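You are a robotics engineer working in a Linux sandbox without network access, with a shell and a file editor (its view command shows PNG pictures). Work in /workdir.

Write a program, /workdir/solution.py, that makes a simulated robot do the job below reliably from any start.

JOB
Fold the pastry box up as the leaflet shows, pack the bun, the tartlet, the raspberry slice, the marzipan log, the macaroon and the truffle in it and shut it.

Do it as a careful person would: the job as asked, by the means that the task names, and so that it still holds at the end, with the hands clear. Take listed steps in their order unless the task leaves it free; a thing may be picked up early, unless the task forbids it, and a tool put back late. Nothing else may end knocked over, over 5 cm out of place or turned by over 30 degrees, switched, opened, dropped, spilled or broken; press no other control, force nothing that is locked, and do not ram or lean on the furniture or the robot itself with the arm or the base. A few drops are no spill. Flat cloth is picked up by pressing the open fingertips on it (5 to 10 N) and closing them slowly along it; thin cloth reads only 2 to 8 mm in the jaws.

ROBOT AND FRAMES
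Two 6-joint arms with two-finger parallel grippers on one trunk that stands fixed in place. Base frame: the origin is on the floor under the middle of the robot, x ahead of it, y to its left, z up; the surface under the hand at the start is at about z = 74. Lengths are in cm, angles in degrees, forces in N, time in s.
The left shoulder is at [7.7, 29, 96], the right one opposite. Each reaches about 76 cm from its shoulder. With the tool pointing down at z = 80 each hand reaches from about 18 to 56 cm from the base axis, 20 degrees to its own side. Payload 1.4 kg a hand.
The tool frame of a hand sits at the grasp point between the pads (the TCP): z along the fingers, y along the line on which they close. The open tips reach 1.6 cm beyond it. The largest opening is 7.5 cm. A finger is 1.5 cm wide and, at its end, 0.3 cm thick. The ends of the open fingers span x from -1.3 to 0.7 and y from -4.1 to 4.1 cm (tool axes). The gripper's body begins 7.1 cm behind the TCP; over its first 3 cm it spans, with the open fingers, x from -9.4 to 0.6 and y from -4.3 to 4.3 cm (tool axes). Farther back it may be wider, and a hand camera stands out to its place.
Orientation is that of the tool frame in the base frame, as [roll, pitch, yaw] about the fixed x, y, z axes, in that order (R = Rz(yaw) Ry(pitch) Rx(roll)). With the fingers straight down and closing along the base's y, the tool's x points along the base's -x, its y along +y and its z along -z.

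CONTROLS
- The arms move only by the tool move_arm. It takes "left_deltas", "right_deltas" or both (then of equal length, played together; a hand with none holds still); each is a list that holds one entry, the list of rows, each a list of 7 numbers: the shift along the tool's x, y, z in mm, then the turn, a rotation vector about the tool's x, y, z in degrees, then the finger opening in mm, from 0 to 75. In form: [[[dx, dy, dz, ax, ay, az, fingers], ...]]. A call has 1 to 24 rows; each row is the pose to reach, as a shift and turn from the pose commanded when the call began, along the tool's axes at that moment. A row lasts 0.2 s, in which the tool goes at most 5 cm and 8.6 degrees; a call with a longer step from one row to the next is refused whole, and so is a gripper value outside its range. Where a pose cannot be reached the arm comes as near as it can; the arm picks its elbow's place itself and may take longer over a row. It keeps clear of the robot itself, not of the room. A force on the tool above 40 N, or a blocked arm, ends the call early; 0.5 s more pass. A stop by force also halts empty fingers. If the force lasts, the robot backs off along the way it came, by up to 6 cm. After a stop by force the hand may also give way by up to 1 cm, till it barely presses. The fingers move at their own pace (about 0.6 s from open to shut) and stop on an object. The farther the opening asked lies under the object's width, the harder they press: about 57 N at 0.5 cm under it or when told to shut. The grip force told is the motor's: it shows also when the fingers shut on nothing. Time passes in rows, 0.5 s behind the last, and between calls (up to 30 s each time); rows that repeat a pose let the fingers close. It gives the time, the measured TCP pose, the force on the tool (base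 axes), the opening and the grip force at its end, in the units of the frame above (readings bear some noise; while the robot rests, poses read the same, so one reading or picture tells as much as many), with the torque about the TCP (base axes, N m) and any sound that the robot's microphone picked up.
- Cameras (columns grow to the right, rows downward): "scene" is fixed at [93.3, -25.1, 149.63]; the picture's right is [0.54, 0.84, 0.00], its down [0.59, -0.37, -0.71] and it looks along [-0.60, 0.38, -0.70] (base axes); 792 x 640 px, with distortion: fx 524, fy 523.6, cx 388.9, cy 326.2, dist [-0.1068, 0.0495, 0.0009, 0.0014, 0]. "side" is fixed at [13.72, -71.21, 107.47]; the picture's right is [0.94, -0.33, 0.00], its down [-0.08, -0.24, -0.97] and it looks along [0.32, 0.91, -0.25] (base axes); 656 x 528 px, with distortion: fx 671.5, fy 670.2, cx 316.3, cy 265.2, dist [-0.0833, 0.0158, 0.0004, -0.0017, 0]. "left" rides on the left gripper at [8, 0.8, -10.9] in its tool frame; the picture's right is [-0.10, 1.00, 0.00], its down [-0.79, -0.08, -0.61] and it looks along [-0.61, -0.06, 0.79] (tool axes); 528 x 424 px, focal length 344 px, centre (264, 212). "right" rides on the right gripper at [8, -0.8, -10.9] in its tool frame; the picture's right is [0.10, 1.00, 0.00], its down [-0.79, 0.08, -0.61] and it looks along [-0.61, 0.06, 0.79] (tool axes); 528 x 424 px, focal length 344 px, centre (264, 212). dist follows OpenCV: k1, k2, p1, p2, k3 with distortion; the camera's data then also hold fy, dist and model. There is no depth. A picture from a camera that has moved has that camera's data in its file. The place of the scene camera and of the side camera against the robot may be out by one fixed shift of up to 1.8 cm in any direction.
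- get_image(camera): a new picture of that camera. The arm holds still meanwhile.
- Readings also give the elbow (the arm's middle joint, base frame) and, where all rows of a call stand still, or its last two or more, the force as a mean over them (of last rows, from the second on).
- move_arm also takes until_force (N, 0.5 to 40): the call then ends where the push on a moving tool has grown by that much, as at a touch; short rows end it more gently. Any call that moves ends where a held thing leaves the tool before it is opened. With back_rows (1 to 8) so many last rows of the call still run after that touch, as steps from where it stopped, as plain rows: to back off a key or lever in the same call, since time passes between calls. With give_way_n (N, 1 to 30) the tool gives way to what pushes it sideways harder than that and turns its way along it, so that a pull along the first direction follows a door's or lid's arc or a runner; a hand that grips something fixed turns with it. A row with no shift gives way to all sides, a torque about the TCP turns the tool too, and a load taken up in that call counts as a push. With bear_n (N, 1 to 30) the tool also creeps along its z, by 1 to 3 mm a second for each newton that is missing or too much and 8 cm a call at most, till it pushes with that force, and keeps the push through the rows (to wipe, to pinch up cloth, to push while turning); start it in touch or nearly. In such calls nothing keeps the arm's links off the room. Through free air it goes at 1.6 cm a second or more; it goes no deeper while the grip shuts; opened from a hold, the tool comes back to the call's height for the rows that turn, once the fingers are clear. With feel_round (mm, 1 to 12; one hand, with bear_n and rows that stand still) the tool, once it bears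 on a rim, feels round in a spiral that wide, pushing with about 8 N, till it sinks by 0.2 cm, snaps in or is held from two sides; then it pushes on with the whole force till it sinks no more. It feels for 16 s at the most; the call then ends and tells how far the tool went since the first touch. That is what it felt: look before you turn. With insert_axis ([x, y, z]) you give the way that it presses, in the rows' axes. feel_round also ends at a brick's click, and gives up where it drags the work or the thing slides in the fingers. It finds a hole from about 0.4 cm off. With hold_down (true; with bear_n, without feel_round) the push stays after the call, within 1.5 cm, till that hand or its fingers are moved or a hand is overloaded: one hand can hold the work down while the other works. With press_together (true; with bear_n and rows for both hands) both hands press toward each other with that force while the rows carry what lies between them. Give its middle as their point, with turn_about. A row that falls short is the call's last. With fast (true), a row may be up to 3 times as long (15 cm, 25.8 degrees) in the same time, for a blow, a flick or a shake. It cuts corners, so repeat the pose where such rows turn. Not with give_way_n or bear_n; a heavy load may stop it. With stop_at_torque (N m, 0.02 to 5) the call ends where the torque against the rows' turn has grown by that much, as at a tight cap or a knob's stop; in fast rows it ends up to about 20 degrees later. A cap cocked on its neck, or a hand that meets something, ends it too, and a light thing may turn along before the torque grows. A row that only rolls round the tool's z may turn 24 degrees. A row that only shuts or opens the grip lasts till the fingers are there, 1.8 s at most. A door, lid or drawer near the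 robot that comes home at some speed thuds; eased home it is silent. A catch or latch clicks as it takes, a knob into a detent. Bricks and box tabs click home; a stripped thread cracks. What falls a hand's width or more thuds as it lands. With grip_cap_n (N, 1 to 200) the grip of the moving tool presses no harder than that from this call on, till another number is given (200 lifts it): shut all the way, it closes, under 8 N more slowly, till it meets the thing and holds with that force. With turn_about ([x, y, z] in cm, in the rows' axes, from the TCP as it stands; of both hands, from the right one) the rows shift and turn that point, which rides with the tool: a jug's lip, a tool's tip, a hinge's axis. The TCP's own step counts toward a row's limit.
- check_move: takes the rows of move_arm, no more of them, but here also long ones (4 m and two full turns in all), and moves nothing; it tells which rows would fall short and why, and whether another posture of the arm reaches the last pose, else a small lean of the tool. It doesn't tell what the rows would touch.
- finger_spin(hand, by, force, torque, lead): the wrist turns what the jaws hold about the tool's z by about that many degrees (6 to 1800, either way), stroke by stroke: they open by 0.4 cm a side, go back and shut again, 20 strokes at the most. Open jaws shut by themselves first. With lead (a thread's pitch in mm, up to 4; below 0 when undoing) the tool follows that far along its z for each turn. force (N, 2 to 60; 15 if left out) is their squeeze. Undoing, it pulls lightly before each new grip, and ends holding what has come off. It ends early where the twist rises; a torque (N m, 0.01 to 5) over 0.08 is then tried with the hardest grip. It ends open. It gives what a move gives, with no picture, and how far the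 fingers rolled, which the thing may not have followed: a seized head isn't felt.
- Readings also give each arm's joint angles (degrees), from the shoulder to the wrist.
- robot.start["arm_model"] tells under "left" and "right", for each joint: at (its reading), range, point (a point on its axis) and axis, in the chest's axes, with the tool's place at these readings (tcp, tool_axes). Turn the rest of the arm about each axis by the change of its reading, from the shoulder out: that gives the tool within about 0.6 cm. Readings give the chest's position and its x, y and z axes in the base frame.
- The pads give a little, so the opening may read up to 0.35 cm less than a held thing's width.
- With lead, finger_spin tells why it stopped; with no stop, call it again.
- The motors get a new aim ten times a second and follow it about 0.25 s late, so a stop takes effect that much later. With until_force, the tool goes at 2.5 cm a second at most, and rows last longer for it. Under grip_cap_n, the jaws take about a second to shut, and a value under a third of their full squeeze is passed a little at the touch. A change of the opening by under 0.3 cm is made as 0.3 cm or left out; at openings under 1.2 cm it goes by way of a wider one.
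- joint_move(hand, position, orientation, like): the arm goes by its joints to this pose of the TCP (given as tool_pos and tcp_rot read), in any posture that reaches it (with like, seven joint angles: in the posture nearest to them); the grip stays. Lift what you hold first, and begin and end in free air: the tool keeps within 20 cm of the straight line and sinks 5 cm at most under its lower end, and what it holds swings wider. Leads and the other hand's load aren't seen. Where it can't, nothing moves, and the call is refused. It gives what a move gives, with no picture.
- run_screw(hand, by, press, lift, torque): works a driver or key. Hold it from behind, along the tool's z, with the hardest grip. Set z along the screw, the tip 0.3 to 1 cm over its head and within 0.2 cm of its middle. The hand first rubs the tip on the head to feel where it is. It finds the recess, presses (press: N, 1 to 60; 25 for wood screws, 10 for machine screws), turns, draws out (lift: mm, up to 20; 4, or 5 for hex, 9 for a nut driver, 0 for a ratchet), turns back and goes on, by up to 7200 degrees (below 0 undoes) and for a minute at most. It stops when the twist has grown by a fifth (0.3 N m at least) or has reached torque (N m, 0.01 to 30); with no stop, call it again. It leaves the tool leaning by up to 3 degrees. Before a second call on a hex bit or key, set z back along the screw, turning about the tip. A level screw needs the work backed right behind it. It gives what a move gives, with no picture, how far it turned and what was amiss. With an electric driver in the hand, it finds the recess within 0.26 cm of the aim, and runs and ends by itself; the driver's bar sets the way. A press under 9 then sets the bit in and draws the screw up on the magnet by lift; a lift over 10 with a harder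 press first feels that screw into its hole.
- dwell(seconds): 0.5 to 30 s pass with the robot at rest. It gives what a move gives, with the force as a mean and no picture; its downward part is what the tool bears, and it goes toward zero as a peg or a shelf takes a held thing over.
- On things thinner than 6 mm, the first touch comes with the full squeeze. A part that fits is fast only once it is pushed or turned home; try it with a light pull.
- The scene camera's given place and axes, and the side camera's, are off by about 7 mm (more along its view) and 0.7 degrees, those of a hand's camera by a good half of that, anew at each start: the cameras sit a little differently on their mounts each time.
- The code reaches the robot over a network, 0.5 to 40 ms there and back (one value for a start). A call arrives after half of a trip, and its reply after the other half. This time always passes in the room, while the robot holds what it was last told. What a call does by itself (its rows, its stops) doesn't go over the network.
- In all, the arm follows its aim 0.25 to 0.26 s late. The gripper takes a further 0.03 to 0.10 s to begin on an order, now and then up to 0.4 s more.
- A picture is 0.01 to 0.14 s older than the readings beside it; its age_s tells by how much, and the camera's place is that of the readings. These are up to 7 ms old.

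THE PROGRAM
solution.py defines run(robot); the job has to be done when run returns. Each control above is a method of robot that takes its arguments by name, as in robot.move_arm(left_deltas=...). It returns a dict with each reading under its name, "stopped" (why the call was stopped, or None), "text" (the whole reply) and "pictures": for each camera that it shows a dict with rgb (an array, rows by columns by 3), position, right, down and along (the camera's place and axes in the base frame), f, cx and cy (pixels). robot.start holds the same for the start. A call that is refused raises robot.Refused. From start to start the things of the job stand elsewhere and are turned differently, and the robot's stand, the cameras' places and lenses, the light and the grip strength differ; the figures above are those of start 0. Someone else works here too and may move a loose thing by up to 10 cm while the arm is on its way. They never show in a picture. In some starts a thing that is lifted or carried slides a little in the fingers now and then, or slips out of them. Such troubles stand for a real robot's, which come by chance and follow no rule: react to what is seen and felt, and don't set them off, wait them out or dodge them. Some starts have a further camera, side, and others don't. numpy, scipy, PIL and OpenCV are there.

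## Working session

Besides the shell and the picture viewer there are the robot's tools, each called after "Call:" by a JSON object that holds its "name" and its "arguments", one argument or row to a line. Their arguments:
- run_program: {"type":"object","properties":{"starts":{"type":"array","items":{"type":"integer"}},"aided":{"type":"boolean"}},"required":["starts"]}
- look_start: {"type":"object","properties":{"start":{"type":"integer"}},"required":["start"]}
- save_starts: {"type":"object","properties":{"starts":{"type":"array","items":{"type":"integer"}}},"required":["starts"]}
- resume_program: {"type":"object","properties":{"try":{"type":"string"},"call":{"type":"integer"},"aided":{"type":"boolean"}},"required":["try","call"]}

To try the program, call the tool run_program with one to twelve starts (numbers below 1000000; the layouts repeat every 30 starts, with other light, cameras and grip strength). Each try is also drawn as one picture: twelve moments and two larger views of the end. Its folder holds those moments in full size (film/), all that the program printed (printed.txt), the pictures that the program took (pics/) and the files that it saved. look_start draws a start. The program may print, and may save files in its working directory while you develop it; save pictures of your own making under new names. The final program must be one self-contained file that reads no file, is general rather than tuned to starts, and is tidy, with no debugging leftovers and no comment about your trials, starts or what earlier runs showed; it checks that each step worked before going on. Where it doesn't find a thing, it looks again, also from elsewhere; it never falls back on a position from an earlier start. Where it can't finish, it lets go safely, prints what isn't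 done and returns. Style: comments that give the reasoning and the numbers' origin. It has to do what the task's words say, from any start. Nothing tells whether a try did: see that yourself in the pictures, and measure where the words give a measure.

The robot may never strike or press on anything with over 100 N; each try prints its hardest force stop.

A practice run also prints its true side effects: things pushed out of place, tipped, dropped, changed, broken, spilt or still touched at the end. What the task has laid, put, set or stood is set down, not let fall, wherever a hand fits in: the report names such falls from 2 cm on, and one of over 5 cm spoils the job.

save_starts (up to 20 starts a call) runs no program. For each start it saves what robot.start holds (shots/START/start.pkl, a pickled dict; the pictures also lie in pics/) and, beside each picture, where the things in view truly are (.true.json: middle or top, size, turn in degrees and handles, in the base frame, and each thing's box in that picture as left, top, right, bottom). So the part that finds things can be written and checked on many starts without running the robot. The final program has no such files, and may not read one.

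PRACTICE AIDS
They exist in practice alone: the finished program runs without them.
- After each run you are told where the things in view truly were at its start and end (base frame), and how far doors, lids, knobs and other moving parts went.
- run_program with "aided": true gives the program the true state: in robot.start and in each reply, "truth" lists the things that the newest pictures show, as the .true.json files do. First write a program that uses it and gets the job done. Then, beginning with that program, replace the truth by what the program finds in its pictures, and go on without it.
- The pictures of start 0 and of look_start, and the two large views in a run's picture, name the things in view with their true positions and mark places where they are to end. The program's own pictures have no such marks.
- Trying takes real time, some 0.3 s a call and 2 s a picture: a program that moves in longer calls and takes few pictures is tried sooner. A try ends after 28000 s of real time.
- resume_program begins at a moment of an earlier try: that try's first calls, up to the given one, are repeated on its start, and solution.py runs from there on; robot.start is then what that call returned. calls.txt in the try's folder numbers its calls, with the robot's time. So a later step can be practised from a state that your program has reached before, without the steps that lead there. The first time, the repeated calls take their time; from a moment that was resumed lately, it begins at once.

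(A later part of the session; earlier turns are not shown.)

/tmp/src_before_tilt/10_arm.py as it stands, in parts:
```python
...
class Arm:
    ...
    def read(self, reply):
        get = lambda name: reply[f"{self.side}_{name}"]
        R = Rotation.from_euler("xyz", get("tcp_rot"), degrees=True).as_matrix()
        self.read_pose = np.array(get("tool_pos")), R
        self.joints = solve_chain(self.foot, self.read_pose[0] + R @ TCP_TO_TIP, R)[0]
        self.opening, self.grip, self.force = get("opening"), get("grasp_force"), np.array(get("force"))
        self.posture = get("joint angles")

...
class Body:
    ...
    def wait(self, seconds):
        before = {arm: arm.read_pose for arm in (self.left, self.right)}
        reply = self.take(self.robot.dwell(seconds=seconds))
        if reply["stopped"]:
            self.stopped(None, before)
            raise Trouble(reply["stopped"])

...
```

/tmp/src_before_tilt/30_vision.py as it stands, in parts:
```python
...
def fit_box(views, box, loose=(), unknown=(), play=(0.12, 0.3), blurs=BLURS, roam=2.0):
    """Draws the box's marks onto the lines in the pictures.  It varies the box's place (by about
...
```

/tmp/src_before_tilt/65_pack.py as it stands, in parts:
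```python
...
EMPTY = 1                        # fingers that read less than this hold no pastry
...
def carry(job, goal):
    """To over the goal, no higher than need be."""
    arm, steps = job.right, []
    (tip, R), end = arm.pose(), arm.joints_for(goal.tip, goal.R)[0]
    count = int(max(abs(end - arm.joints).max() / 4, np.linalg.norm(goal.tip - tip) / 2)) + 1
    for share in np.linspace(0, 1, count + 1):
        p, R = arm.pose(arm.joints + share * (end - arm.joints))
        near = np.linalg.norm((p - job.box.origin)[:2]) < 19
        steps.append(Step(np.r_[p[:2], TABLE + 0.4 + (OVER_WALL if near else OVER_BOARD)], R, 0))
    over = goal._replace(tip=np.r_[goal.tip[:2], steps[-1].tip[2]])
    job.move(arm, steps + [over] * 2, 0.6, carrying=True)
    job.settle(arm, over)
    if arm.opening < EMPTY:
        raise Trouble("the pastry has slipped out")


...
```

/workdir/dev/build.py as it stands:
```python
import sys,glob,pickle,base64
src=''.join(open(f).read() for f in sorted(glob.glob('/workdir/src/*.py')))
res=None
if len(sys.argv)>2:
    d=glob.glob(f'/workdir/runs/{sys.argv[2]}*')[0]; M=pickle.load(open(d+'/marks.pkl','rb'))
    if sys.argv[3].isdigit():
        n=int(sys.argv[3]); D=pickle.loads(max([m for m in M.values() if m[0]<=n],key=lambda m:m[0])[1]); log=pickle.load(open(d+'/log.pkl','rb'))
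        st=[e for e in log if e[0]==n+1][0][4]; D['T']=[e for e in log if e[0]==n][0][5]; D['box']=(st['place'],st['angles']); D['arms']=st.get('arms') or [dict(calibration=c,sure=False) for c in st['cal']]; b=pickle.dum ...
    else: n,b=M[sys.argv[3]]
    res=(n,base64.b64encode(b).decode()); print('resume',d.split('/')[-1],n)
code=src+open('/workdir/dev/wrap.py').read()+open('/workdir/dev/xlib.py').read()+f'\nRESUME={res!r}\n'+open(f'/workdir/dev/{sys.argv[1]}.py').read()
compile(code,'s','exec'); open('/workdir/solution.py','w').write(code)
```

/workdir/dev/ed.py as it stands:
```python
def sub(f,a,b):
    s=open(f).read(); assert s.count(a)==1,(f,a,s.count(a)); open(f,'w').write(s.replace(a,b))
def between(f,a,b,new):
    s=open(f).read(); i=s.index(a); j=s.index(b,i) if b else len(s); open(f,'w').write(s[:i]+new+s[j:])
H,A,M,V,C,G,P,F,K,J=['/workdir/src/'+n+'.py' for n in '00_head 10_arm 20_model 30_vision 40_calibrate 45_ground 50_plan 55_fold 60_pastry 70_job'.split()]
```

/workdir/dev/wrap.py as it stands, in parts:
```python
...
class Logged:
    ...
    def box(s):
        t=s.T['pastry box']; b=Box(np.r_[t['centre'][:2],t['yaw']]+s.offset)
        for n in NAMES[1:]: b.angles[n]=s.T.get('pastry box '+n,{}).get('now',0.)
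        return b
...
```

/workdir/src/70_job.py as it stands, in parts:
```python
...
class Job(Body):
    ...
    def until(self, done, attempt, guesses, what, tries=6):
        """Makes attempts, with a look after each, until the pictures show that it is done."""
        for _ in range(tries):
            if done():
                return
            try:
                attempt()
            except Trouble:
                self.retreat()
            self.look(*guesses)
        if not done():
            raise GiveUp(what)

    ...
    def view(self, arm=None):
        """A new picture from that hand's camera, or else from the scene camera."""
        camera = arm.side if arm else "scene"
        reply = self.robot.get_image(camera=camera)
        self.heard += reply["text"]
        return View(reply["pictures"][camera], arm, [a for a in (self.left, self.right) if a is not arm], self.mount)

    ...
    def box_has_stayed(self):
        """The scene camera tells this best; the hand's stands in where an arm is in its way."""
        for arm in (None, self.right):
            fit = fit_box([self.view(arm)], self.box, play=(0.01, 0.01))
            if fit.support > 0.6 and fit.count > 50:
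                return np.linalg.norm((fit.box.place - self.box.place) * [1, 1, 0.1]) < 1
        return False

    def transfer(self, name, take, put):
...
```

```bash
cd /workdir; grep -n -B6 -A22 "Trouble in carry" runs/081_start39/out.txt | cut -c1-200 | head -60; grep -n -B4 -A14 "Trouble in carry" runs/081_start53/out.txt | cut -c1-200 | head -40
```

```text
635-656 r -4.1,-33.4,3.57 z17,13 o7.21 g0 f-0,0,2
636-657 r -4.0,-33.4,1.00 z17,13 o7.21 g0 f-1,0,-1
637-658 r -4.1,-33.3,0.88 z17,13 o4.40 g4 f0,0,1
638->> P pick  o4.4
639-   NOTE 659 stopped in row 8 (right hand): the held thing left the tool; the commanded pose is now the measured one
640-659 r 0.3,-25.6,4.52 z14,17 o1.46 g0 f-1,-0,0
641:>> Trouble in carry stopped in row 8 (right hand): the held thing left the tool; the commanded pose is now the measured one
642-660 r -4.2,-33.2,4.48 z17,13 o0.00 g6 f2,2,-1
643:>> Trouble in carry the pastry has slipped out
644-661 r -5.7,-34.4,11.83 z16,13 o0.00 g6 f-1,1,-2
645-662 r -5.7,-34.4,22.58 z16,13 o0.00 g6 f-2,-1,-4
646-663 r -5.8,-34.5,22.69 z16,13 o0.00 g6 f1,-2,1
647-664 r -6.0,-34.6,18.81 z-8,-13 o7.48 g0 f-2,-0,0
648->> P 665 bun 
649->> grip 1.00 [30 22] (90, 22)
650-666 r -1.9,-29.8,5.82 z20,10 o7.48 g0 f-0,0,2
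651-668 r -1.7,-29.8,3.64 z19,10 o7.18 g0 f1,0,1
652-669 r -1.7,-29.7,1.28 z20,10 o7.18 g0 f0,-0,0
653-670 r -1.8,-29.8,1.06 z19,10 o4.56 g2 f-0,0,0
654->> P pick  o4.6
655-671 r -4.1,2.7,6.69 z0,22 o4.20 g3 f-3,-5,-1
656-672 r -4.1,2.7,6.70 z0,22 o4.20 g3 f-1,-1,-0
657-673 r -4.2,2.9,6.53 z-0,22 o4.20 g4 f2,3,0
658-675 r -4.3,3.0,0.99 z-0,22 o4.19 g3 f0,-0,2
659-676 r -4.3,2.9,0.74 z-0,22 o5.49 g0 f-3,-5,1
660-677 r -4.3,2.8,6.21 z-0,22 o5.49 g0 f6,11,-1
661-678 r -4.2,2.9,6.75 z-0,22 o0.00 g0 f-0,-1,-1
662-679 r -10.5,-5.7,15.33 z8,12 o7.50 g0 f1,3,2
663->> P 680 bun in 
664-681 r 3.8,-38.4,19.09 z0,-15 o7.50 g0 f0,2,2
665->> P 682 tar 
801-817 r 9.5,-29.7,0.94 z20,8 o4.76 g4 f1,0,0
802->> P pick  o4.8
803-   NOTE 818 stopped in row 11 (right hand): the held thing left the tool; the commanded pose is now the measured one
804-818 r 5.0,-14.9,6.69 z12,18 o2.31 g0 f5,6,-0
805:>> Trouble in carry stopped in row 11 (right hand): the held thing left the tool; the commanded pose is now the measured one
806-819 r 9.5,-29.4,4.42 z20,8 o0.00 g8 f3,2,-1
807-820 r 9.6,-29.5,4.55 z20,8 o0.00 g10 f0,0,1
808:>> Trouble in carry the pastry has slipped out
809-821 r 7.7,-30.2,11.76 z20,8 o0.00 g10 f-2,-1,-3
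810-822 r 7.6,-30.0,22.26 z19,8 o0.00 g9 f-2,-2,-4
811-823 r 7.7,-30.1,22.34 z19,8 o0.00 g9 f-1,1,-2
812-824 r 10.2,-31.7,19.31 z8,-12 o7.46 g0 f1,-1,3
813-826 r 7.9,-21.8,19.18 z11,-10 o7.46 g0 f2,2,2
814->> P 827 tar 
815->> grip 1.00 [40 22] (90, 22)
816-828 r 7.5,-19.6,5.99 z16,14 o7.46 g0 f1,1,2
817-829 r 7.4,-19.7,5.77 z16,14 o7.46 g0 f-3,-2,-0
818-831 r 7.5,-19.6,3.75 z16,15 o7.46 g0 f-0,1,1
819-832 r 7.2,-19.8,3.46 z16,14 o7.46 g0 f-2,-1,0
820-833 r 7.4,-19.7,1.23 z16,15 o7.46 g0 f0,1,1
821-834 r 7.4,-19.6,1.05 z16,15 o4.75 g5 f0,0,1
822->> P pick  o4.8
```

```bash
cd /workdir; cat > /tmp/e.py <<'E'
exec(open('/workdir/dev/ed.py').read())
sub(J,'''        """The scene camera tells this best; the hand's stands in where an arm is in its way."""
        for arm in (None, self.right):
            fit = fit_box([self.view(arm)], self.box, play=(0.01, 0.01))
            if fit.support > 0.6 and fit.count > 50:
                return np.linalg.norm((fit.box.place - self.box.place) * [1, 1, 0.1]) < 1
        return False
''','''        """The scene camera tells this best; the hand's stands in where an arm is in its way."""
        fits = (fit_box([self.view(arm)], self.box, play=(0.01, 0.01)) for arm in (None, self.right))
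        return any(fit.support > 0.57 and fit.count > 50 and np.linalg.norm((fit.box.place - self.box.place) * [1, 1, 0.1]) < 1
                   for fit in fits)
''')
sub(J,'''        except Trouble:
            if self.right.opening < EMPTY:
''','''        except Trouble:
            self.wait(0.7)                       # emptied fingers take that long to shut
            if self.right.opening < EMPTY:
''')
sub('/workdir/src/65_pack.py','''        near = np.linalg.norm((p - job.box.origin)[:2]) < 19
''','''        near = abs((p - job.box.origin) @ job.box.R)[:2].max() < 14      # half the box, half a pastry, a step and a cm
''')
E
python /tmp/e.py; grep -n "EARS" -B3 -A6 src/55_fold.py | head -60; python dev/build.py x3
```

```text
177-
178-# The ears: the corner that each turns about, and how far it is folded.  The front ones are to lean
179-# on the front wall, and the back ones must not overhang the back wall's crease.
180:EARS = {"right back ear": (1, 1, 153), "left back ear": (-1, 1, 153), "left front ear": (-1, -1, 150), "right front ear": (1, -1, 150)}
181-
182-
183-def ear_step(name, flip, angle, opening, z=2.6):
184-    """The grip is far enough out for the fingers' plates to pass over the side wall."""
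185:    sx, sy, _ = EARS[name]
186-    along = turn(UP, angle * sx * sy) @ (sy * Y)
187-    return Step(np.array([9.15 * sx, 7.82 * sy, z]) + along * (3.4 if flip > 0 else 4.8), pointing_down(flip * np.cross(UP, along)), opening)
188-
189-
190-def ear_need(arm, name):
191:    return Need(arm, {flip: [ear_step(name, flip, 0, 3, 7.5)] + [ear_step(name, flip, a, 0) for a in np.linspace(0, EARS[name][2] - 6, 6)]
192-                      for flip in FLIPS})
193-
194-
195-def fold_ear(job, name, flip):
196-    arm, angle, at = job.left, job.box.angles[name], lambda *a: ear_step(name, flip, *a)
197-    job.approach(arm, at(angle, 3.4, 6.5))
198-    job.act(arm, [at(angle, 3.4)] + [at(angle, 0)] * 4, 0.5)
199-    if arm.opening < 0.08:
200-        raise Trouble(f"the fingers missed the {name}")
201:    top = next((a for a in range(EARS[name][2], 90, -2) if job.fits(arm, at(a, 0), 1)), 90)
202-    job.act(arm, [at(a, 0) for a in np.linspace(angle, top, 22)])
203-    job.wait(8)
204-    rest = job.box.angles[name] = rest_after(top)
205-    job.act(arm, [at(a, 0) for a in np.linspace(top, rest, 8)] + [at(rest, 2.5)] * 3 + [at(rest, 2.5, 8)])
206-
207-
```

Call:
{"name": "run_program", "arguments": {
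  "starts": [60,61,62,64,65,66,67,70,75,76,77,79],
  "aided": true
}}

```text
start 60: the program ran to its end; ended at 2184 s after 929 calls; force stops 4, the hardest at 40 N; side effects: none; picture: runs/082_start60/film.png
truly, at the start (base frame, cm): pastry box middle [32.1, 24.5, 74.1], turned -8.0 degrees; bun middle [49.1, -23.4, 75.8], turned 162.0 degrees; pastry box inside top [32.1, 24.6, 74.3], turned -8.0 degrees; tartlet middle [40.0, -20.3, 75.6], turned 162.0 degrees; raspberry slice middle [51.8, -15.3, 75.7], turned 162.0 degrees; marzipan log middle [42.7, -12.3, 75.9], turned 162.0 degrees; macaroon middle [54.5, -7.2, 75.9], turned 162.0 degrees; truffle middle [45.4, -4.2, 75.9], turned 162.0 degrees; pastry box inner wall middle [30.0, 8.6, 74.1], turned to -0.0 degrees (shut 90.0, open 0.0); pastry box wall top middle [30.3, 11.3, 74.1], turned to -0.0 degrees (shut 90.0, open 0.0); pastry box front wall middle [30.7, 14.0, 74.1], turned to -0.0 degrees (shut 90.0, open 0.0); pastry box left front ear middle [19.2, 15.4, 74.1], turned to -0.0 degrees (shut 90.0, open 0.0); pastry box right front ear middle [42.1, 12.3, 74.1], turned to -0.0 degrees (shut 90.0, open 0.0); pastry box left side middle [20.7, 26.0, 74.1], turned to 0.0 degrees (shut 90.0, open 0.0); pastry box right side middle [43.6, 22.9, 74.1], turned to 0.0 degrees (shut 90.0, open 0.0); pastry box back wall middle [33.6, 34.9, 74.1], turned to -0.0 degrees (shut 90.0, open 0.0)
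truly, at the end (base frame, cm): pastry box middle [36.8, 15.9, 74.1], turned 1.0 degrees; bun middle [32.6, 18.5, 75.3], turned -117.0 degrees; pastry box inside top [36.8, 16.0, 74.3], turned 1.0 degrees; tartlet middle [32.7, 12.4, 75.1], turned -128.0 degrees; raspberry slice middle [37.7, 12.4, 75.2], turned -90.0 degrees; marzipan log middle [37.4, 19.1, 75.4], turned -99.0 degrees; macaroon middle [41.7, 17.2, 75.4], turned -139.0 degrees; truffle middle [42.0, 12.6, 75.4], turned -148.0 degrees; pastry box back wall middle [36.6, 24.1, 76.6], turned to 87.4 degrees (shut 90.0, open 0.0); pastry box right back ear middle [43.0, 23.9, 76.6], turned to 89.5 degrees (shut 90.0, open 0.0); pastry box left back ear middle [30.1, 23.6, 76.6], turned to 89.4 degrees (shut 90.0, open 0.0); pastry box lid middle [36.7, 16.6, 78.8], turned to 93.6 degrees (shut 90.0, open 0.0); pastry box right lid wing middle [45.5, 16.5, 77.0], turned to 88.1 degrees (shut 90.0, open 0.0); pastry box right side middle [45.9, 16.1, 76.6], turned to 89.6 degrees (shut 90.0, open 0.0); pastry box left lid wing middle [28.1, 16.1, 77.0], turned to 90.1 degrees (shut 90.0, open 0.0); pastry box left side middle [27.6, 15.7, 76.6], turned to 89.5 degrees (shut 90.0, open 0.0)
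truly, parts that move: pastry box inner wall turns from 90 (shut) to 0 (open) degrees: -0 at the start, -3.4 to 107.8 on the way, 98.1 at the end; pastry box wall top turns from 90 (shut) to 0 (open) degrees: -0 at the start, -0.2 to 106 on the way, 80.9 at the end; pastry box front wall turns from 90 (shut) to 0 (open) degrees: -0 at the start, -2.1 to 92.2 on the way, 89.5 at the end; pastry box left front ear turns from 90 (shut) to 0 (open) degrees: -0 at the start, -6.6 to 149 on the way, 89.6 at the end; pastry box right front ear turns from 90 (shut) to 0 (open) degrees: -0 at the start, -8.4 to 149.1 on the way, 89.6 at the end; pastry box left side turns from 90 (shut) to 0 (open) degrees: 0 at the start, 0 to 139 on the way, 89.5 at the end; pastry box right side turns from 90 (shut) to 0 (open) degrees: 0 at the start, 0 to 138.6 on the way, 89.6 at the end; pastry box back wall turns from 90 (shut) to 0 (open) degrees: -0 at the start, -1.1 to 90.5 on the way, 87.4 at the end

start 61: the program ran to its end; ended at 1506 s after 629 calls; force stops 5, the hardest at 40 N; side effects: none; picture: runs/082_start61/film.png
truly, at the start (base frame, cm): pastry box middle [43.3, 36.1, 74.1], turned -12.0 degrees; bun middle [59.8, -12.9, 75.8], turned -172.0 degrees; pastry box inside top [43.3, 36.3, 74.3], turned -12.0 degrees; tartlet middle [50.3, -14.3, 75.6], turned -172.0 degrees; raspberry slice middle [58.5, -4.5, 75.7], turned -172.0 degrees; marzipan log middle [49.1, -5.9, 75.9], turned -172.0 degrees; macaroon middle [57.3, 3.9, 75.9], turned -172.0 degrees; truffle middle [47.8, 2.5, 75.9], turned -172.0 degrees; pastry box inner wall middle [40.0, 20.5, 74.1], turned to -0.0 degrees (shut 90.0, open 0.0); pastry box wall top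 middle [40.5, 23.1, 74.1], turned to -0.0 degrees (shut 90.0, open 0.0); pastry box front wall middle [41.1, 25.8, 74.1], turned to -0.0 degrees (shut 90.0, open 0.0); pastry box left front ear middle [29.8, 28.0, 74.1], turned to -0.0 degrees (shut 90.0, open 0.0); pastry box right front ear middle [52.4, 23.2, 74.1], turned to -0.0 degrees (shut 90.0, open 0.0); pastry box left side middle [32.0, 38.5, 74.1], turned to 0.0 degrees (shut 90.0, open 0.0); pastry box right side middle [54.6, 33.7, 74.1], turned to 0.0 degrees (shut 90.0, open 0.0); pastry box back wall middle [45.5, 46.5, 74.1], turned to -0.0 degrees (shut 90.0, open 0.0)
truly, at the end (base frame, cm): pastry box middle [37.4, 24.4, 74.1], turned 3.0 degrees; bun middle [59.8, -12.9, 75.8], turned -172.0 degrees; pastry box inside top [37.4, 24.6, 74.3], turned 3.0 degrees; tartlet middle [50.3, -14.3, 75.6], turned -172.0 degrees; raspberry slice middle [58.5, -4.5, 75.7], turned -172.0 degrees; marzipan log middle [49.1, -5.9, 75.9], turned -172.0 degrees; macaroon middle [57.3, 3.9, 75.9], turned -172.0 degrees; truffle middle [47.8, 2.5, 75.9], turned -172.0 degrees; pastry box inner wall middle [37.8, 17.0, 80.1], turned to -2.1 degrees (shut 90.0, open 0.0); pastry box right back ear middle [44.5, 32.7, 77.4], turned to 87.0 degrees (shut 90.0, open 0.0); pastry box left back ear middle [29.3, 31.8, 77.4], turned to 89.3 degrees (shut 90.0, open 0.0); pastry box right side middle [47.4, 24.9, 76.4], turned to 67.4 degrees (shut 90.0, open 0.0); pastry box wall top middle [37.9, 14.7, 78.7], turned to 83.6 degrees (shut 90.0, open 0.0); pastry box right front ear middle [45.2, 17.6, 77.5], turned to 101.8 degrees (shut 90.0, open 0.0); pastry box back wall middle [36.8, 34.9, 74.2], turned to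 0.0 degrees (shut 90.0, open 0.0); pastry box left side middle [27.2, 23.8, 76.4], turned to 65.8 degrees (shut 90.0, open 0.0)
truly, parts that move: pastry box inner wall turns from 90 (shut) to 0 (open) degrees: -0 at the start, -16.7 to 12.6 on the way, -2.1 at the end; pastry box wall top turns from 90 (shut) to 0 (open) degrees: -0 at the start, -0.2 to 159 on the way, 83.6 at the end; pastry box front wall turns from 90 (shut) to 0 (open) degrees: -0 at the start, -2.3 to 115.8 on the way, 66.9 at the end; pastry box left front ear turns from 90 (shut) to 0 (open) degrees: -0 at the start, -3.3 to 171.4 on the way, 101.7 at the end; pastry box right front ear turns from 90 (shut) to 0 (open) degrees: -0 at the start, -8.1 to 171.4 on the way, 101.8 at the end; pastry box left side turns from 90 (shut) to 0 (open) degrees: 0 at the start, 0 to 136.8 on the way, 65.8 at the end; pastry box right side turns from 90 (shut) to 0 (open) degrees: 0 at the start, 0 to 140 on the way, 67.4 at the end; pastry box back wall turns from 90 (shut) to 0 (open) degrees: -0 at the start, -0.7 to 5.3 on the way, 0 at the end

start 62: the program ran to its end; ended at 1945 s after 824 calls; force stops 0; side effects: none; picture: runs/082_start62/film.png
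truly, at the start (base frame, cm): pastry box middle [42.6, 13.8, 74.1], turned -84.0 degrees; bun middle [51.2, -19.1, 75.8], turned -117.0 degrees; pastry box inside top [42.8, 13.8, 74.3], turned -84.0 degrees; tartlet middle [46.8, -27.6, 75.6], turned -117.0 degrees; raspberry slice middle [43.6, -15.2, 75.7], turned -117.0 degrees; marzipan log middle [39.2, -23.7, 75.9], turned -117.0 degrees; macaroon middle [36.0, -11.3, 75.9], turned -117.0 degrees; truffle middle [31.7, -19.8, 75.9], turned -117.0 degrees; pastry box front wall middle [32.1, 12.6, 74.1], turned to -0.0 degrees (shut 90.0, open 0.0); pastry box wall top middle [29.4, 12.3, 74.1], turned to -0.0 degrees (shut 90.0, open 0.0); pastry box inner wall middle [26.7, 12.0, 74.1], turned to 0.0 degrees (shut 90.0, open 0.0); pastry box right front ear middle [33.2, 1.1, 74.1], turned to -0.0 degrees (shut 90.0, open 0.0); pastry box right side middle [43.9, 2.3, 74.1], turned to 0.0 degrees (shut 90.0, open 0.0); pastry box left front ear middle [30.6, 24.1, 74.1], turned to -0.0 degrees (shut 90.0, open 0.0); pastry box left side middle [41.3, 25.3, 74.1], turned to 0.0 degrees (shut 90.0, open 0.0); pastry box back wall middle [53.1, 15.0, 74.1], turned to -0.0 degrees (shut 90.0, open 0.0)
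truly, at the end (base frame, cm): pastry box middle [35.2, 16.4, 74.1], turned 0.0 degrees; bun middle [31.0, 19.3, 75.3], turned -37.0 degrees; pastry box inside top [35.2, 16.6, 74.3], turned 0.0 degrees; tartlet middle [31.0, 13.2, 75.1], turned -28.0 degrees; raspberry slice middle [36.2, 13.3, 75.2], turned -91.0 degrees; marzipan log middle [35.9, 20.1, 75.4], turned -100.0 degrees; macaroon middle [40.4, 18.5, 75.4], turned -56.0 degrees; truffle middle [40.7, 13.2, 75.4], turned -69.0 degrees; pastry box left back ear middle [28.8, 24.3, 76.6], turned to 89.5 degrees (shut 90.0, open 0.0); pastry box back wall middle [35.2, 24.7, 76.6], turned to 87.4 degrees (shut 90.0, open 0.0); pastry box lid middle [35.2, 17.1, 78.9], turned to 92.6 degrees (shut 90.0, open 0.0); pastry box left lid wing middle [26.5, 16.8, 77.1], turned to 89.4 degrees (shut 90.0, open 0.0); pastry box right back ear middle [41.7, 24.3, 76.6], turned to 89.4 degrees (shut 90.0, open 0.0); pastry box left side middle [26.1, 16.4, 76.6], turned to 89.5 degrees (shut 90.0, open 0.0); pastry box right lid wing middle [43.9, 16.8, 77.1], turned to 91.3 degrees (shut 90.0, open 0.0); pastry box right side middle [44.4, 16.4, 76.6], turned to 89.6 degrees (shut 90.0, open 0.0)
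truly, parts that move: pastry box front wall turns from 90 (shut) to 0 (open) degrees: -0 at the start, -2.2 to 93.1 on the way, 89.5 at the end; pastry box wall top turns from 90 (shut) to 0 (open) degrees: -0 at the start, -0.2 to 107.6 on the way, 81.1 at the end; pastry box inner wall turns from 90 (shut) to 0 (open) degrees: 0 at the start, -3 to 108.7 on the way, 97.9 at the end; pastry box right front ear turns from 90 (shut) to 0 (open) degrees: -0 at the start, -8 to 149.6 on the way, 89.6 at the end; pastry box right side turns from 90 (shut) to 0 (open) degrees: 0 at the start, 0 to 138.4 on the way, 89.6 at the end; pastry box left front ear turns from 90 (shut) to 0 (open) degrees: -0 at the start, -2.7 to 148.3 on the way, 89.6 at the end; pastry box left side turns from 90 (shut) to 0 (open) degrees: 0 at the start, 0 to 136.4 on the way, 89.5 at the end; pastry box back wall turns from 90 (shut) to 0 (open) degrees: -0 at the start, -0.8 to 90.5 on the way, 87.4 at the end

start 64: the program ran to its end; ended at 1871 s after 779 calls; force stops 1, the hardest at 40 N; side effects: none; picture: runs/082_start64/film.png
truly, at the start (base frame, cm): pastry box middle [43.9, 24.2, 74.1], turned -102.0 degrees; bun middle [55.9, 1.2, 75.8], turned -86.0 degrees; pastry box inside top [44.0, 24.2, 74.3], turned -102.0 degrees; tartlet middle [56.5, -8.4, 75.6], turned -86.0 degrees; raspberry slice middle [47.4, 0.7, 75.7], turned -86.0 degrees; marzipan log middle [48.1, -8.9, 75.9], turned -86.0 degrees; macaroon middle [39.0, 0.1, 75.9], turned -86.0 degrees; truffle middle [39.6, -9.5, 75.9], turned -86.0 degrees; pastry box right front ear middle [31.0, 15.1, 74.1], turned to -0.0 degrees (shut 90.0, open 0.0); pastry box front wall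 middle [33.5, 26.4, 74.1], turned to -0.0 degrees (shut 90.0, open 0.0); pastry box wall top middle [30.9, 27.0, 74.1], turned to -0.0 degrees (shut 90.0, open 0.0); pastry box inner wall middle [28.2, 27.5, 74.1], turned to -0.0 degrees (shut 90.0, open 0.0); pastry box right side middle [41.5, 12.9, 74.1], turned to 0.0 degrees (shut 90.0, open 0.0); pastry box left front ear middle [35.8, 37.7, 74.1], turned to -0.0 degrees (shut 90.0, open 0.0); pastry box left side middle [46.3, 35.5, 74.1], turned to 0.0 degrees (shut 90.0, open 0.0); pastry box right back ear middle [51.8, 10.7, 74.1], turned to 0.0 degrees (shut 90.0, open 0.0)
truly, at the end (base frame, cm): pastry box middle [35.0, 16.8, 74.1], turned -2.0 degrees; bun middle [30.9, 20.3, 75.3], turned -38.0 degrees; pastry box inside top [35.0, 16.9, 74.3], turned -2.0 degrees; tartlet middle [31.0, 14.2, 75.1], turned -29.0 degrees; raspberry slice middle [35.9, 13.6, 75.2], turned -93.0 degrees; marzipan log middle [35.9, 20.4, 75.4], turned -101.0 degrees; macaroon middle [40.3, 18.9, 75.4], turned -49.0 degrees; truffle middle [40.7, 13.2, 75.4], turned -40.0 degrees; pastry box lid middle [35.0, 17.5, 78.9], turned to 92.7 degrees (shut 90.0, open 0.0); pastry box wall top middle [34.8, 8.9, 79.0], turned to 81.2 degrees (shut 90.0, open 0.0); pastry box back wall middle [35.2, 25.0, 76.6], turned to 87.4 degrees (shut 90.0, open 0.0); pastry box right lid wing middle [43.6, 16.9, 77.1], turned to 91.7 degrees (shut 90.0, open 0.0); pastry box right back ear middle [41.7, 24.4, 76.6], turned to 89.4 degrees (shut 90.0, open 0.0); pastry box right side middle [44.2, 16.5, 76.6], turned to 89.5 degrees (shut 90.0, open 0.0); pastry box left lid wing middle [26.3, 17.4, 77.1], turned to 89.9 degrees (shut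 90.0, open 0.0); pastry box lid flap middle [34.8, 9.7, 77.0], turned to 86.9 degrees (shut 90.0, open 0.0)
truly, parts that move: pastry box right front ear turns from 90 (shut) to 0 (open) degrees: -0 at the start, -6.2 to 149.3 on the way, 89.6 at the end; pastry box front wall turns from 90 (shut) to 0 (open) degrees: -0 at the start, -2 to 93.6 on the way, 89.5 at the end; pastry box wall top turns from 90 (shut) to 0 (open) degrees: -0 at the start, -0.2 to 107 on the way, 81.2 at the end; pastry box inner wall turns from 90 (shut) to 0 (open) degrees: -0 at the start, -3.1 to 108.8 on the way, 97.8 at the end; pastry box right side turns from 90 (shut) to 0 (open) degrees: 0 at the start, 0 to 138.7 on the way, 89.5 at the end; pastry box left front ear turns from 90 (shut) to 0 (open) degrees: -0 at the start, -5.2 to 149 on the way, 89.6 at the end; pastry box left side turns from 90 (shut) to 0 (open) degrees: 0 at the start, 0 to 138.2 on the way, 89.9 at the end; pastry box right back ear turns from 90 (shut) to 0 (open) degrees: 0 at the start, -6.3 to 152.7 on the way, 89.4 at the end

start 65: the program ran to its end; ended at 1422 s after 577 calls; force stops 1, the hardest at 40 N; side effects: none; picture: runs/082_start65/film.png
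truly, at the start (base frame, cm): pastry box middle [49.2, 13.3, 74.1], turned 2.0 degrees; bun middle [50.2, -12.6, 75.8], turned -64.0 degrees; pastry box inside top [49.2, 13.4, 74.3], turned 2.0 degrees; tartlet middle [54.4, -21.3, 75.6], turned -64.0 degrees; raspberry slice middle [42.6, -16.3, 75.7], turned -64.0 degrees; marzipan log middle [46.7, -24.9, 75.9], turned -64.0 degrees; macaroon middle [34.9, -19.9, 75.9], turned -64.0 degrees; truffle middle [39.0, -28.6, 75.9], turned -64.0 degrees; pastry box left front ear middle [38.0, 2.1, 74.1], turned to -0.0 degrees (shut 90.0, open 0.0); pastry board middle [44.6, -20.6, 74.4], turned -64.0 degrees; pastry box left side middle [37.7, 12.9, 74.1], turned to 0.0 degrees (shut 90.0, open 0.0); pastry box left back ear middle [37.3, 23.4, 74.1], turned to 0.0 degrees (shut 90.0, open 0.0); pastry box front wall middle [49.6, 2.7, 74.1], turned to -0.0 degrees (shut 90.0, open 0.0); pastry box wall top middle [49.7, -0.1, 74.1], turned to -0.0 degrees (shut 90.0, open 0.0); pastry box inner wall middle [49.8, -2.7, 74.1], turned to -0.0 degrees (shut 90.0, open 0.0); pastry box back wall middle [48.9, 23.8, 74.1], turned to -0.0 degrees (shut 90.0, open 0.0)
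truly, at the end (base frame, cm): pastry box middle [37.8, 23.6, 74.1], turned 3.0 degrees; bun middle [50.2, -12.6, 75.8], turned -64.0 degrees; pastry box inside top [37.8, 23.8, 74.3], turned 3.0 degrees; tartlet middle [54.4, -21.3, 75.6], turned -64.0 degrees; raspberry slice middle [42.6, -16.3, 75.7], turned -64.0 degrees; marzipan log middle [46.7, -24.9, 75.9], turned -64.0 degrees; macaroon middle [34.9, -19.9, 75.9], turned -64.0 degrees; truffle middle [39.0, -28.6, 75.9], turned -64.0 degrees; pastry box inner wall middle [38.3, 14.8, 79.8], turned to 1.5 degrees (shut 90.0, open 0.0); pastry box wall top middle [38.4, 12.8, 78.1], turned to 87.9 degrees (shut 90.0, open 0.0); pastry box left front ear middle [31.5, 16.1, 77.0], turned to 102.2 degrees (shut 90.0, open 0.0); pastry box front wall middle [38.4, 14.0, 76.0], turned to 51.3 degrees (shut 90.0, open 0.0); pastry box right front ear middle [44.8, 16.8, 76.9], turned to 102.3 degrees (shut 90.0, open 0.0); pastry box left side middle [28.3, 23.1, 76.5], turned to 80.3 degrees (shut 90.0, open 0.0); pastry box right side middle [47.3, 24.2, 76.5], turned to 82.5 degrees (shut 90.0, open 0.0); pastry box left back ear middle [30.5, 31.1, 77.0], turned to 89.1 degrees (shut 90.0, open 0.0)
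truly, parts that move: pastry box left front ear turns from 90 (shut) to 0 (open) degrees: -0 at the start, -1.6 to 171.7 on the way, 102.2 at the end; pastry box left side turns from 90 (shut) to 0 (open) degrees: 0 at the start, 0 to 135.6 on the way, 80.3 at the end; pastry box left back ear turns from 90 (shut) to 0 (open) degrees: 0 at the start, -1.7 to 151.2 on the way, 89.1 at the end; pastry box front wall turns from 90 (shut) to 0 (open) degrees: -0 at the start, -1.9 to 110.7 on the way, 51.3 at the end; pastry box wall top turns from 90 (shut) to 0 (open) degrees: -0 at the start, -0.2 to 155.6 on the way, 87.9 at the end; pastry box inner wall turns from 90 (shut) to 0 (open) degrees: -0 at the start, -13.2 to 11.7 on the way, 1.5 at the end; pastry box back wall turns from 90 (shut) to 0 (open) degrees: -0 at the start, -0.9 to 6.5 on the way, 0.1 at the end; pastry box right side turns from 90 (shut) to 0 (open) degrees: 0 at the start, 0 to 138.8 on the way, 82.5 at the end

start 66: the program ran to its end; ended at 2041 s after 863 calls; force stops 1, the hardest at 40 N; side effects: none; picture: runs/082_start66/film.png
truly, at the start (base frame, cm): pastry box middle [38.5, 13.4, 74.1], turned -102.0 degrees; bun middle [57.1, -29.4, 75.8], turned 174.0 degrees; pastry box inside top [38.6, 13.4, 74.3], turned -102.0 degrees; tartlet middle [47.6, -28.4, 75.6], turned 174.0 degrees; raspberry slice middle [58.0, -20.9, 75.7], turned 174.0 degrees; marzipan log middle [48.4, -20.0, 75.9], turned 174.0 degrees; macaroon middle [58.8, -12.4, 75.9], turned 174.0 degrees; truffle middle [49.2, -11.5, 75.9], turned 174.0 degrees; pastry box right front ear middle [25.6, 4.3, 74.1], turned to -0.0 degrees (shut 90.0, open 0.0); pastry box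 right side middle [36.1, 2.1, 74.1], turned to 0.0 degrees (shut 90.0, open 0.0); pastry box front wall middle [28.1, 15.5, 74.1], turned to -0.0 degrees (shut 90.0, open 0.0); pastry box wall top middle [25.4, 16.1, 74.1], turned to -0.0 degrees (shut 90.0, open 0.0); pastry box inner wall middle [22.8, 16.6, 74.1], turned to 0.0 degrees (shut 90.0, open 0.0); pastry box right back ear middle [46.4, 0.0, 74.1], turned to 0.0 degrees (shut 90.0, open 0.0); pastry box left front ear middle [30.3, 26.9, 74.1], turned to -0.0 degrees (shut 90.0, open 0.0); pastry box back wall middle [48.8, 11.3, 74.1], turned to -0.0 degrees (shut 90.0, open 0.0)
truly, at the end (base frame, cm): pastry box middle [36.0, 15.3, 74.1], turned -2.0 degrees; bun middle [32.0, 18.3, 75.3], turned -99.0 degrees; pastry box inside top [36.0, 15.5, 74.3], turned -2.0 degrees; tartlet middle [31.8, 12.3, 75.1], turned -100.0 degrees; raspberry slice middle [37.1, 12.3, 75.2], turned -95.0 degrees; marzipan log middle [36.9, 18.5, 75.4], turned -102.0 degrees; macaroon middle [41.2, 17.1, 75.4], turned -122.0 degrees; truffle middle [41.2, 11.7, 75.4], turned -120.0 degrees; pastry box left back ear middle [29.8, 23.3, 76.6], turned to 89.4 degrees (shut 90.0, open 0.0); pastry box back wall middle [36.2, 23.6, 76.6], turned to 87.4 degrees (shut 90.0, open 0.0); pastry box lid middle [36.0, 16.0, 79.0], turned to 92.6 degrees (shut 90.0, open 0.0); pastry box left lid wing middle [27.3, 15.9, 77.1], turned to 89.2 degrees (shut 90.0, open 0.0); pastry box right back ear middle [42.7, 23.0, 76.6], turned to 89.4 degrees (shut 90.0, open 0.0); pastry box left side middle [26.9, 15.5, 76.6], turned to 89.5 degrees (shut 90.0, open 0.0); pastry box right lid wing middle [44.7, 15.5, 77.1], turned to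 90.2 degrees (shut 90.0, open 0.0); pastry box right side middle [45.2, 15.0, 76.6], turned to 89.5 degrees (shut 90.0, open 0.0)
truly, parts that move: pastry box right front ear turns from 90 (shut) to 0 (open) degrees: -0 at the start, -5.7 to 149.3 on the way, 89.6 at the end; pastry box right side turns from 90 (shut) to 0 (open) degrees: 0 at the start, 0 to 138.5 on the way, 89.5 at the end; pastry box front wall turns from 90 (shut) to 0 (open) degrees: -0 at the start, -2.7 to 92.1 on the way, 89.5 at the end; pastry box wall top turns from 90 (shut) to 0 (open) degrees: -0 at the start, -0.3 to 106.4 on the way, 81.1 at the end; pastry box inner wall turns from 90 (shut) to 0 (open) degrees: 0 at the start, -3.2 to 108.8 on the way, 97.9 at the end; pastry box right back ear turns from 90 (shut) to 0 (open) degrees: 0 at the start, -5.9 to 152.6 on the way, 89.4 at the end; pastry box left front ear turns from 90 (shut) to 0 (open) degrees: -0 at the start, -7.4 to 149 on the way, 89.6 at the end; pastry box back wall turns from 90 (shut) to 0 (open) degrees: -0 at the start, -1 to 90.5 on the way, 87.4 at the end

start 67: the program ran to its end; ended at 1902 s after 780 calls; force stops 0; side effects: none; picture: runs/082_start67/film.png
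truly, at the start (base frame, cm): pastry box middle [34.0, 19.3, 74.1], turned 24.0 degrees; bun middle [58.5, -15.4, 75.8], turned -63.0 degrees; pastry box inside top [33.9, 19.5, 74.3], turned 24.0 degrees; tartlet middle [62.8, -23.9, 75.6], turned -63.0 degrees; raspberry slice middle [50.9, -19.2, 75.7], turned -63.0 degrees; marzipan log middle [55.3, -27.8, 75.9], turned -63.0 degrees; macaroon middle [43.3, -23.1, 75.9], turned -63.0 degrees; truffle middle [47.7, -31.7, 75.9], turned -63.0 degrees; pastry box front wall middle [38.3, 9.7, 74.1], turned to -0.0 degrees (shut 90.0, open 0.0); pastry box left front ear middle [27.8, 4.8, 74.1], turned to -0.0 degrees (shut 90.0, open 0.0); pastry box wall top middle [39.4, 7.2, 74.1], turned to -0.0 degrees (shut 90.0, open 0.0); pastry box left side middle [23.4, 14.6, 74.1], turned to 0.0 degrees (shut 90.0, open 0.0); pastry box inner wall middle [40.5, 4.7, 74.1], turned to -0.0 degrees (shut 90.0, open 0.0); pastry box right front ear middle [48.9, 14.2, 74.1], turned to -0.0 degrees (shut 90.0, open 0.0); pastry box right side middle [44.6, 24.0, 74.1], turned to 0.0 degrees (shut 90.0, open 0.0); pastry box back wall middle [29.7, 29.0, 74.1], turned to -0.0 degrees (shut 90.0, open 0.0)
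truly, at the end (base frame, cm): pastry box middle [35.4, 16.8, 74.1], turned -1.0 degrees; bun middle [31.4, 19.8, 75.3], turned 6.0 degrees; pastry box inside top [35.4, 17.0, 74.3], turned -1.0 degrees; tartlet middle [31.2, 13.5, 75.1], turned 16.0 degrees; raspberry slice middle [36.4, 13.5, 75.2], turned 88.0 degrees; marzipan log middle [36.3, 19.9, 75.4], turned 79.0 degrees; macaroon middle [40.7, 18.6, 75.4], turned 15.0 degrees; truffle middle [40.6, 13.4, 75.4], turned 26.0 degrees; pastry box lid middle [35.4, 17.5, 78.9], turned to 93.0 degrees (shut 90.0, open 0.0); pastry box wall top middle [35.3, 8.9, 79.0], turned to 81.9 degrees (shut 90.0, open 0.0); pastry box right lid wing middle [44.0, 17.1, 77.0], turned to 93.0 degrees (shut 90.0, open 0.0); pastry box back wall middle [35.5, 25.1, 76.6], turned to 87.4 degrees (shut 90.0, open 0.0); pastry box right back ear middle [42.0, 24.6, 76.6], turned to 89.4 degrees (shut 90.0, open 0.0); pastry box right side middle [44.6, 16.7, 76.6], turned to 89.5 degrees (shut 90.0, open 0.0); pastry box lid flap middle [35.3, 9.8, 76.9], turned to 86.7 degrees (shut 90.0, open 0.0); pastry box left lid wing middle [26.7, 17.3, 77.0], turned to 90.1 degrees (shut 90.0, open 0.0)
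truly, parts that move: pastry box front wall turns from 90 (shut) to 0 (open) degrees: -0 at the start, -2.8 to 93.8 on the way, 89.5 at the end; pastry box left front ear turns from 90 (shut) to 0 (open) degrees: -0 at the start, -6.9 to 148.9 on the way, 89.6 at the end; pastry box wall top turns from 90 (shut) to 0 (open) degrees: -0 at the start, -0.2 to 108.1 on the way, 81.9 at the end; pastry box left side turns from 90 (shut) to 0 (open) degrees: 0 at the start, 0 to 139.4 on the way, 89.6 at the end; pastry box inner wall turns from 90 (shut) to 0 (open) degrees: -0 at the start, -3.2 to 108 on the way, 97.2 at the end; pastry box right front ear turns from 90 (shut) to 0 (open) degrees: -0 at the start, -8.9 to 149.4 on the way, 89.6 at the end; pastry box right side turns from 90 (shut) to 0 (open) degrees: 0 at the start, 0 to 138.8 on the way, 89.5 at the end; pastry box back wall turns from 90 (shut) to 0 (open) degrees: -0 at the start, -0.3 to 90.5 on the way, 87.4 at the end

start 70: the program ran to its end; ended at 876 s after 332 calls; force stops 0; side effects: none; picture: runs/082_start70/film.png
truly, at the start (base frame, cm): pastry box middle [41.6, 25.3, 74.1], turned -88.0 degrees; bun middle [31.9, -11.0, 75.8], turned 112.0 degrees; pastry box inside top [41.8, 25.3, 74.3], turned -88.0 degrees; tartlet middle [28.4, -2.1, 75.6], turned 112.0 degrees; raspberry slice middle [39.8, -7.9, 75.7], turned 112.0 degrees; marzipan log middle [36.3, 1.1, 75.9], turned 112.0 degrees; macaroon middle [47.7, -4.7, 75.9], turned 112.0 degrees; truffle middle [44.2, 4.2, 75.9], turned 112.0 degrees; pastry board middle [38.0, -3.4, 74.4], turned 112.0 degrees; pastry box right side middle [41.9, 13.7, 74.1], turned to 0.0 degrees (shut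 90.0, open 0.0); pastry box front wall middle [31.0, 25.0, 74.1], turned to -0.0 degrees (shut 90.0, open 0.0); pastry box right front ear middle [31.2, 13.4, 74.1], turned to -0.0 degrees (shut 90.0, open 0.0); pastry box wall top middle [28.3, 24.9, 74.1], turned to -0.0 degrees (shut 90.0, open 0.0); pastry box inner wall middle [25.6, 24.8, 74.1], turned to 0.0 degrees (shut 90.0, open 0.0); pastry box back wall middle [52.2, 25.6, 74.1], turned to -0.0 degrees (shut 90.0, open 0.0); pastry box right back ear middle [52.4, 14.1, 74.1], turned to 0.0 degrees (shut 90.0, open 0.0)
truly, at the end (base frame, cm): pastry box middle [35.6, 29.8, 74.2], turned -4.0 degrees; bun middle [31.8, -11.2, 75.8], turned 111.0 degrees; pastry box inside top [35.6, 30.0, 74.3], turned -4.0 degrees; tartlet middle [28.4, -2.2, 75.6], turned 111.0 degrees; raspberry slice middle [39.8, -8.1, 75.7], turned 111.0 degrees; marzipan log middle [36.3, 0.8, 75.9], turned 111.0 degrees; macaroon middle [47.7, -5.1, 75.9], turned 111.0 degrees; truffle middle [44.3, 3.9, 75.9], turned 111.0 degrees; pastry box right back ear middle [42.9, 37.1, 76.9], turned to 90.4 degrees (shut 90.0, open 0.0); pastry box left back ear middle [29.4, 38.1, 76.9], turned to 89.7 degrees (shut 90.0, open 0.0); pastry box right side middle [45.1, 29.1, 76.5], turned to 81.9 degrees (shut 90.0, open 0.0); pastry box left side middle [26.2, 30.4, 76.5], turned to 82.5 degrees (shut 90.0, open 0.0); pastry box right front ear middle [41.6, 21.4, 76.9], turned to 88.4 degrees (shut 90.0, open 0.0); pastry box back wall middle [36.3, 40.3, 74.2], turned to -0.0 degrees (shut 90.0, open 0.0); pastry box left front ear middle [28.5, 22.4, 76.9], turned to 88.2 degrees (shut 90.0, open 0.0); pastry box front wall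 middle [34.9, 19.2, 74.2], turned to 0.1 degrees (shut 90.0, open 0.0)
truly, parts that move: pastry box right side turns from 90 (shut) to 0 (open) degrees: 0 at the start, 0 to 138.3 on the way, 81.9 at the end; pastry box front wall turns from 90 (shut) to 0 (open) degrees: -0 at the start, -1.6 to 0.3 on the way, 0.1 at the end; pastry box right front ear turns from 90 (shut) to 0 (open) degrees: -0 at the start, -5.4 to 149.2 on the way, 88.4 at the end; pastry box wall top turns from 90 (shut) to 0 (open) degrees: -0 at the start, -0.1 to 0.3 on the way, -0 at the end; pastry box inner wall turns from 90 (shut) to 0 (open) degrees: 0 at the start, 0 to 0.9 on the way, 0 at the end; pastry box back wall turns from 90 (shut) to 0 (open) degrees: -0 at the start, -0.1 to 0.4 on the way, -0 at the end; pastry box right back ear turns from 90 (shut) to 0 (open) degrees: 0 at the start, -5.6 to 152.5 on the way, 90.4 at the end; pastry box left side turns from 90 (shut) to 0 (open) degrees: 0 at the start, 0 to 139 on the way, 82.5 at the end

start 75: the program ran to its end; ended at 1941 s after 823 calls; force stops 0; side effects: none; picture: runs/082_start75/film.png
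truly, at the start (base frame, cm): pastry box middle [45.1, 24.0, 74.1], turned -93.0 degrees; bun middle [65.6, -10.1, 75.8], turned -114.0 degrees; pastry box inside top [45.3, 24.0, 74.3], turned -93.0 degrees; tartlet middle [61.8, -18.9, 75.6], turned -114.0 degrees; raspberry slice middle [57.9, -6.7, 75.7], turned -114.0 degrees; marzipan log middle [54.0, -15.5, 75.9], turned -114.0 degrees; macaroon middle [50.1, -3.3, 75.9], turned -114.0 degrees; truffle middle [46.2, -12.1, 75.9], turned -114.0 degrees; pastry box right front ear middle [33.8, 12.9, 74.1], turned to -0.0 degrees (shut 90.0, open 0.0); pastry box right side middle [44.6, 12.4, 74.1], turned to 0.0 degrees (shut 90.0, open 0.0); pastry box wall top middle [31.8, 24.6, 74.1], turned to -0.0 degrees (shut 90.0, open 0.0); pastry box front wall middle [34.6, 24.5, 74.1], turned to -0.0 degrees (shut 90.0, open 0.0); pastry box inner wall middle [29.1, 24.7, 74.1], turned to 0.0 degrees (shut 90.0, open 0.0); pastry box right back ear middle [55.1, 11.9, 74.1], turned to 0.0 degrees (shut 90.0, open 0.0); pastry box left front ear middle [35.0, 36.0, 74.1], turned to -0.0 degrees (shut 90.0, open 0.0); pastry box back wall middle [55.7, 23.5, 74.1], turned to -0.0 degrees (shut 90.0, open 0.0)
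truly, at the end (base frame, cm): pastry box middle [35.6, 15.7, 74.1], turned 0.0 degrees; bun middle [31.5, 18.4, 75.3], turned -34.0 degrees; pastry box inside top [35.6, 15.9, 74.3], turned 0.0 degrees; tartlet middle [31.6, 12.2, 75.1], turned -34.0 degrees; raspberry slice middle [37.0, 12.6, 75.2], turned -94.0 degrees; marzipan log middle [37.1, 18.8, 75.4], turned -100.0 degrees; macaroon middle [41.0, 17.6, 75.4], turned -54.0 degrees; truffle middle [41.1, 12.1, 75.4], turned -48.0 degrees; pastry box back wall middle [35.7, 24.0, 76.6], turned to 87.4 degrees (shut 90.0, open 0.0); pastry box left back ear middle [29.2, 23.6, 76.6], turned to 89.6 degrees (shut 90.0, open 0.0); pastry box right back ear middle [42.1, 23.5, 76.6], turned to 89.4 degrees (shut 90.0, open 0.0); pastry box lid middle [35.6, 16.5, 78.9], turned to 92.7 degrees (shut 90.0, open 0.0); pastry box right lid wing middle [44.2, 16.1, 77.1], turned to 93.2 degrees (shut 90.0, open 0.0); pastry box left lid wing middle [26.9, 16.2, 77.1], turned to 88.9 degrees (shut 90.0, open 0.0); pastry box left side middle [26.4, 15.8, 76.6], turned to 89.5 degrees (shut 90.0, open 0.0); pastry box right side middle [44.8, 15.7, 76.6], turned to 89.5 degrees (shut 90.0, open 0.0)
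truly, parts that move: pastry box right front ear turns from 90 (shut) to 0 (open) degrees: -0 at the start, -7.1 to 149.3 on the way, 89.6 at the end; pastry box right side turns from 90 (shut) to 0 (open) degrees: 0 at the start, 0 to 137.9 on the way, 89.5 at the end; pastry box wall top turns from 90 (shut) to 0 (open) degrees: -0 at the start, -0.3 to 108.1 on the way, 81.1 at the end; pastry box front wall turns from 90 (shut) to 0 (open) degrees: -0 at the start, -2.8 to 92.5 on the way, 89.5 at the end; pastry box inner wall turns from 90 (shut) to 0 (open) degrees: 0 at the start, -3.3 to 111.6 on the way, 98 at the end; pastry box right back ear turns from 90 (shut) to 0 (open) degrees: 0 at the start, -7.1 to 152.4 on the way, 89.4 at the end; pastry box left front ear turns from 90 (shut) to 0 (open) degrees: -0 at the start, -6 to 148.6 on the way, 89.6 at the end; pastry box back wall turns from 90 (shut) to 0 (open) degrees: -0 at the start, -0.3 to 90.5 on the way, 87.4 at the end

start 76: the program ran to its end; ended at 2080 s after 890 calls; force stops 1, the hardest at 40 N; side effects: none; picture: runs/082_start76/film.png
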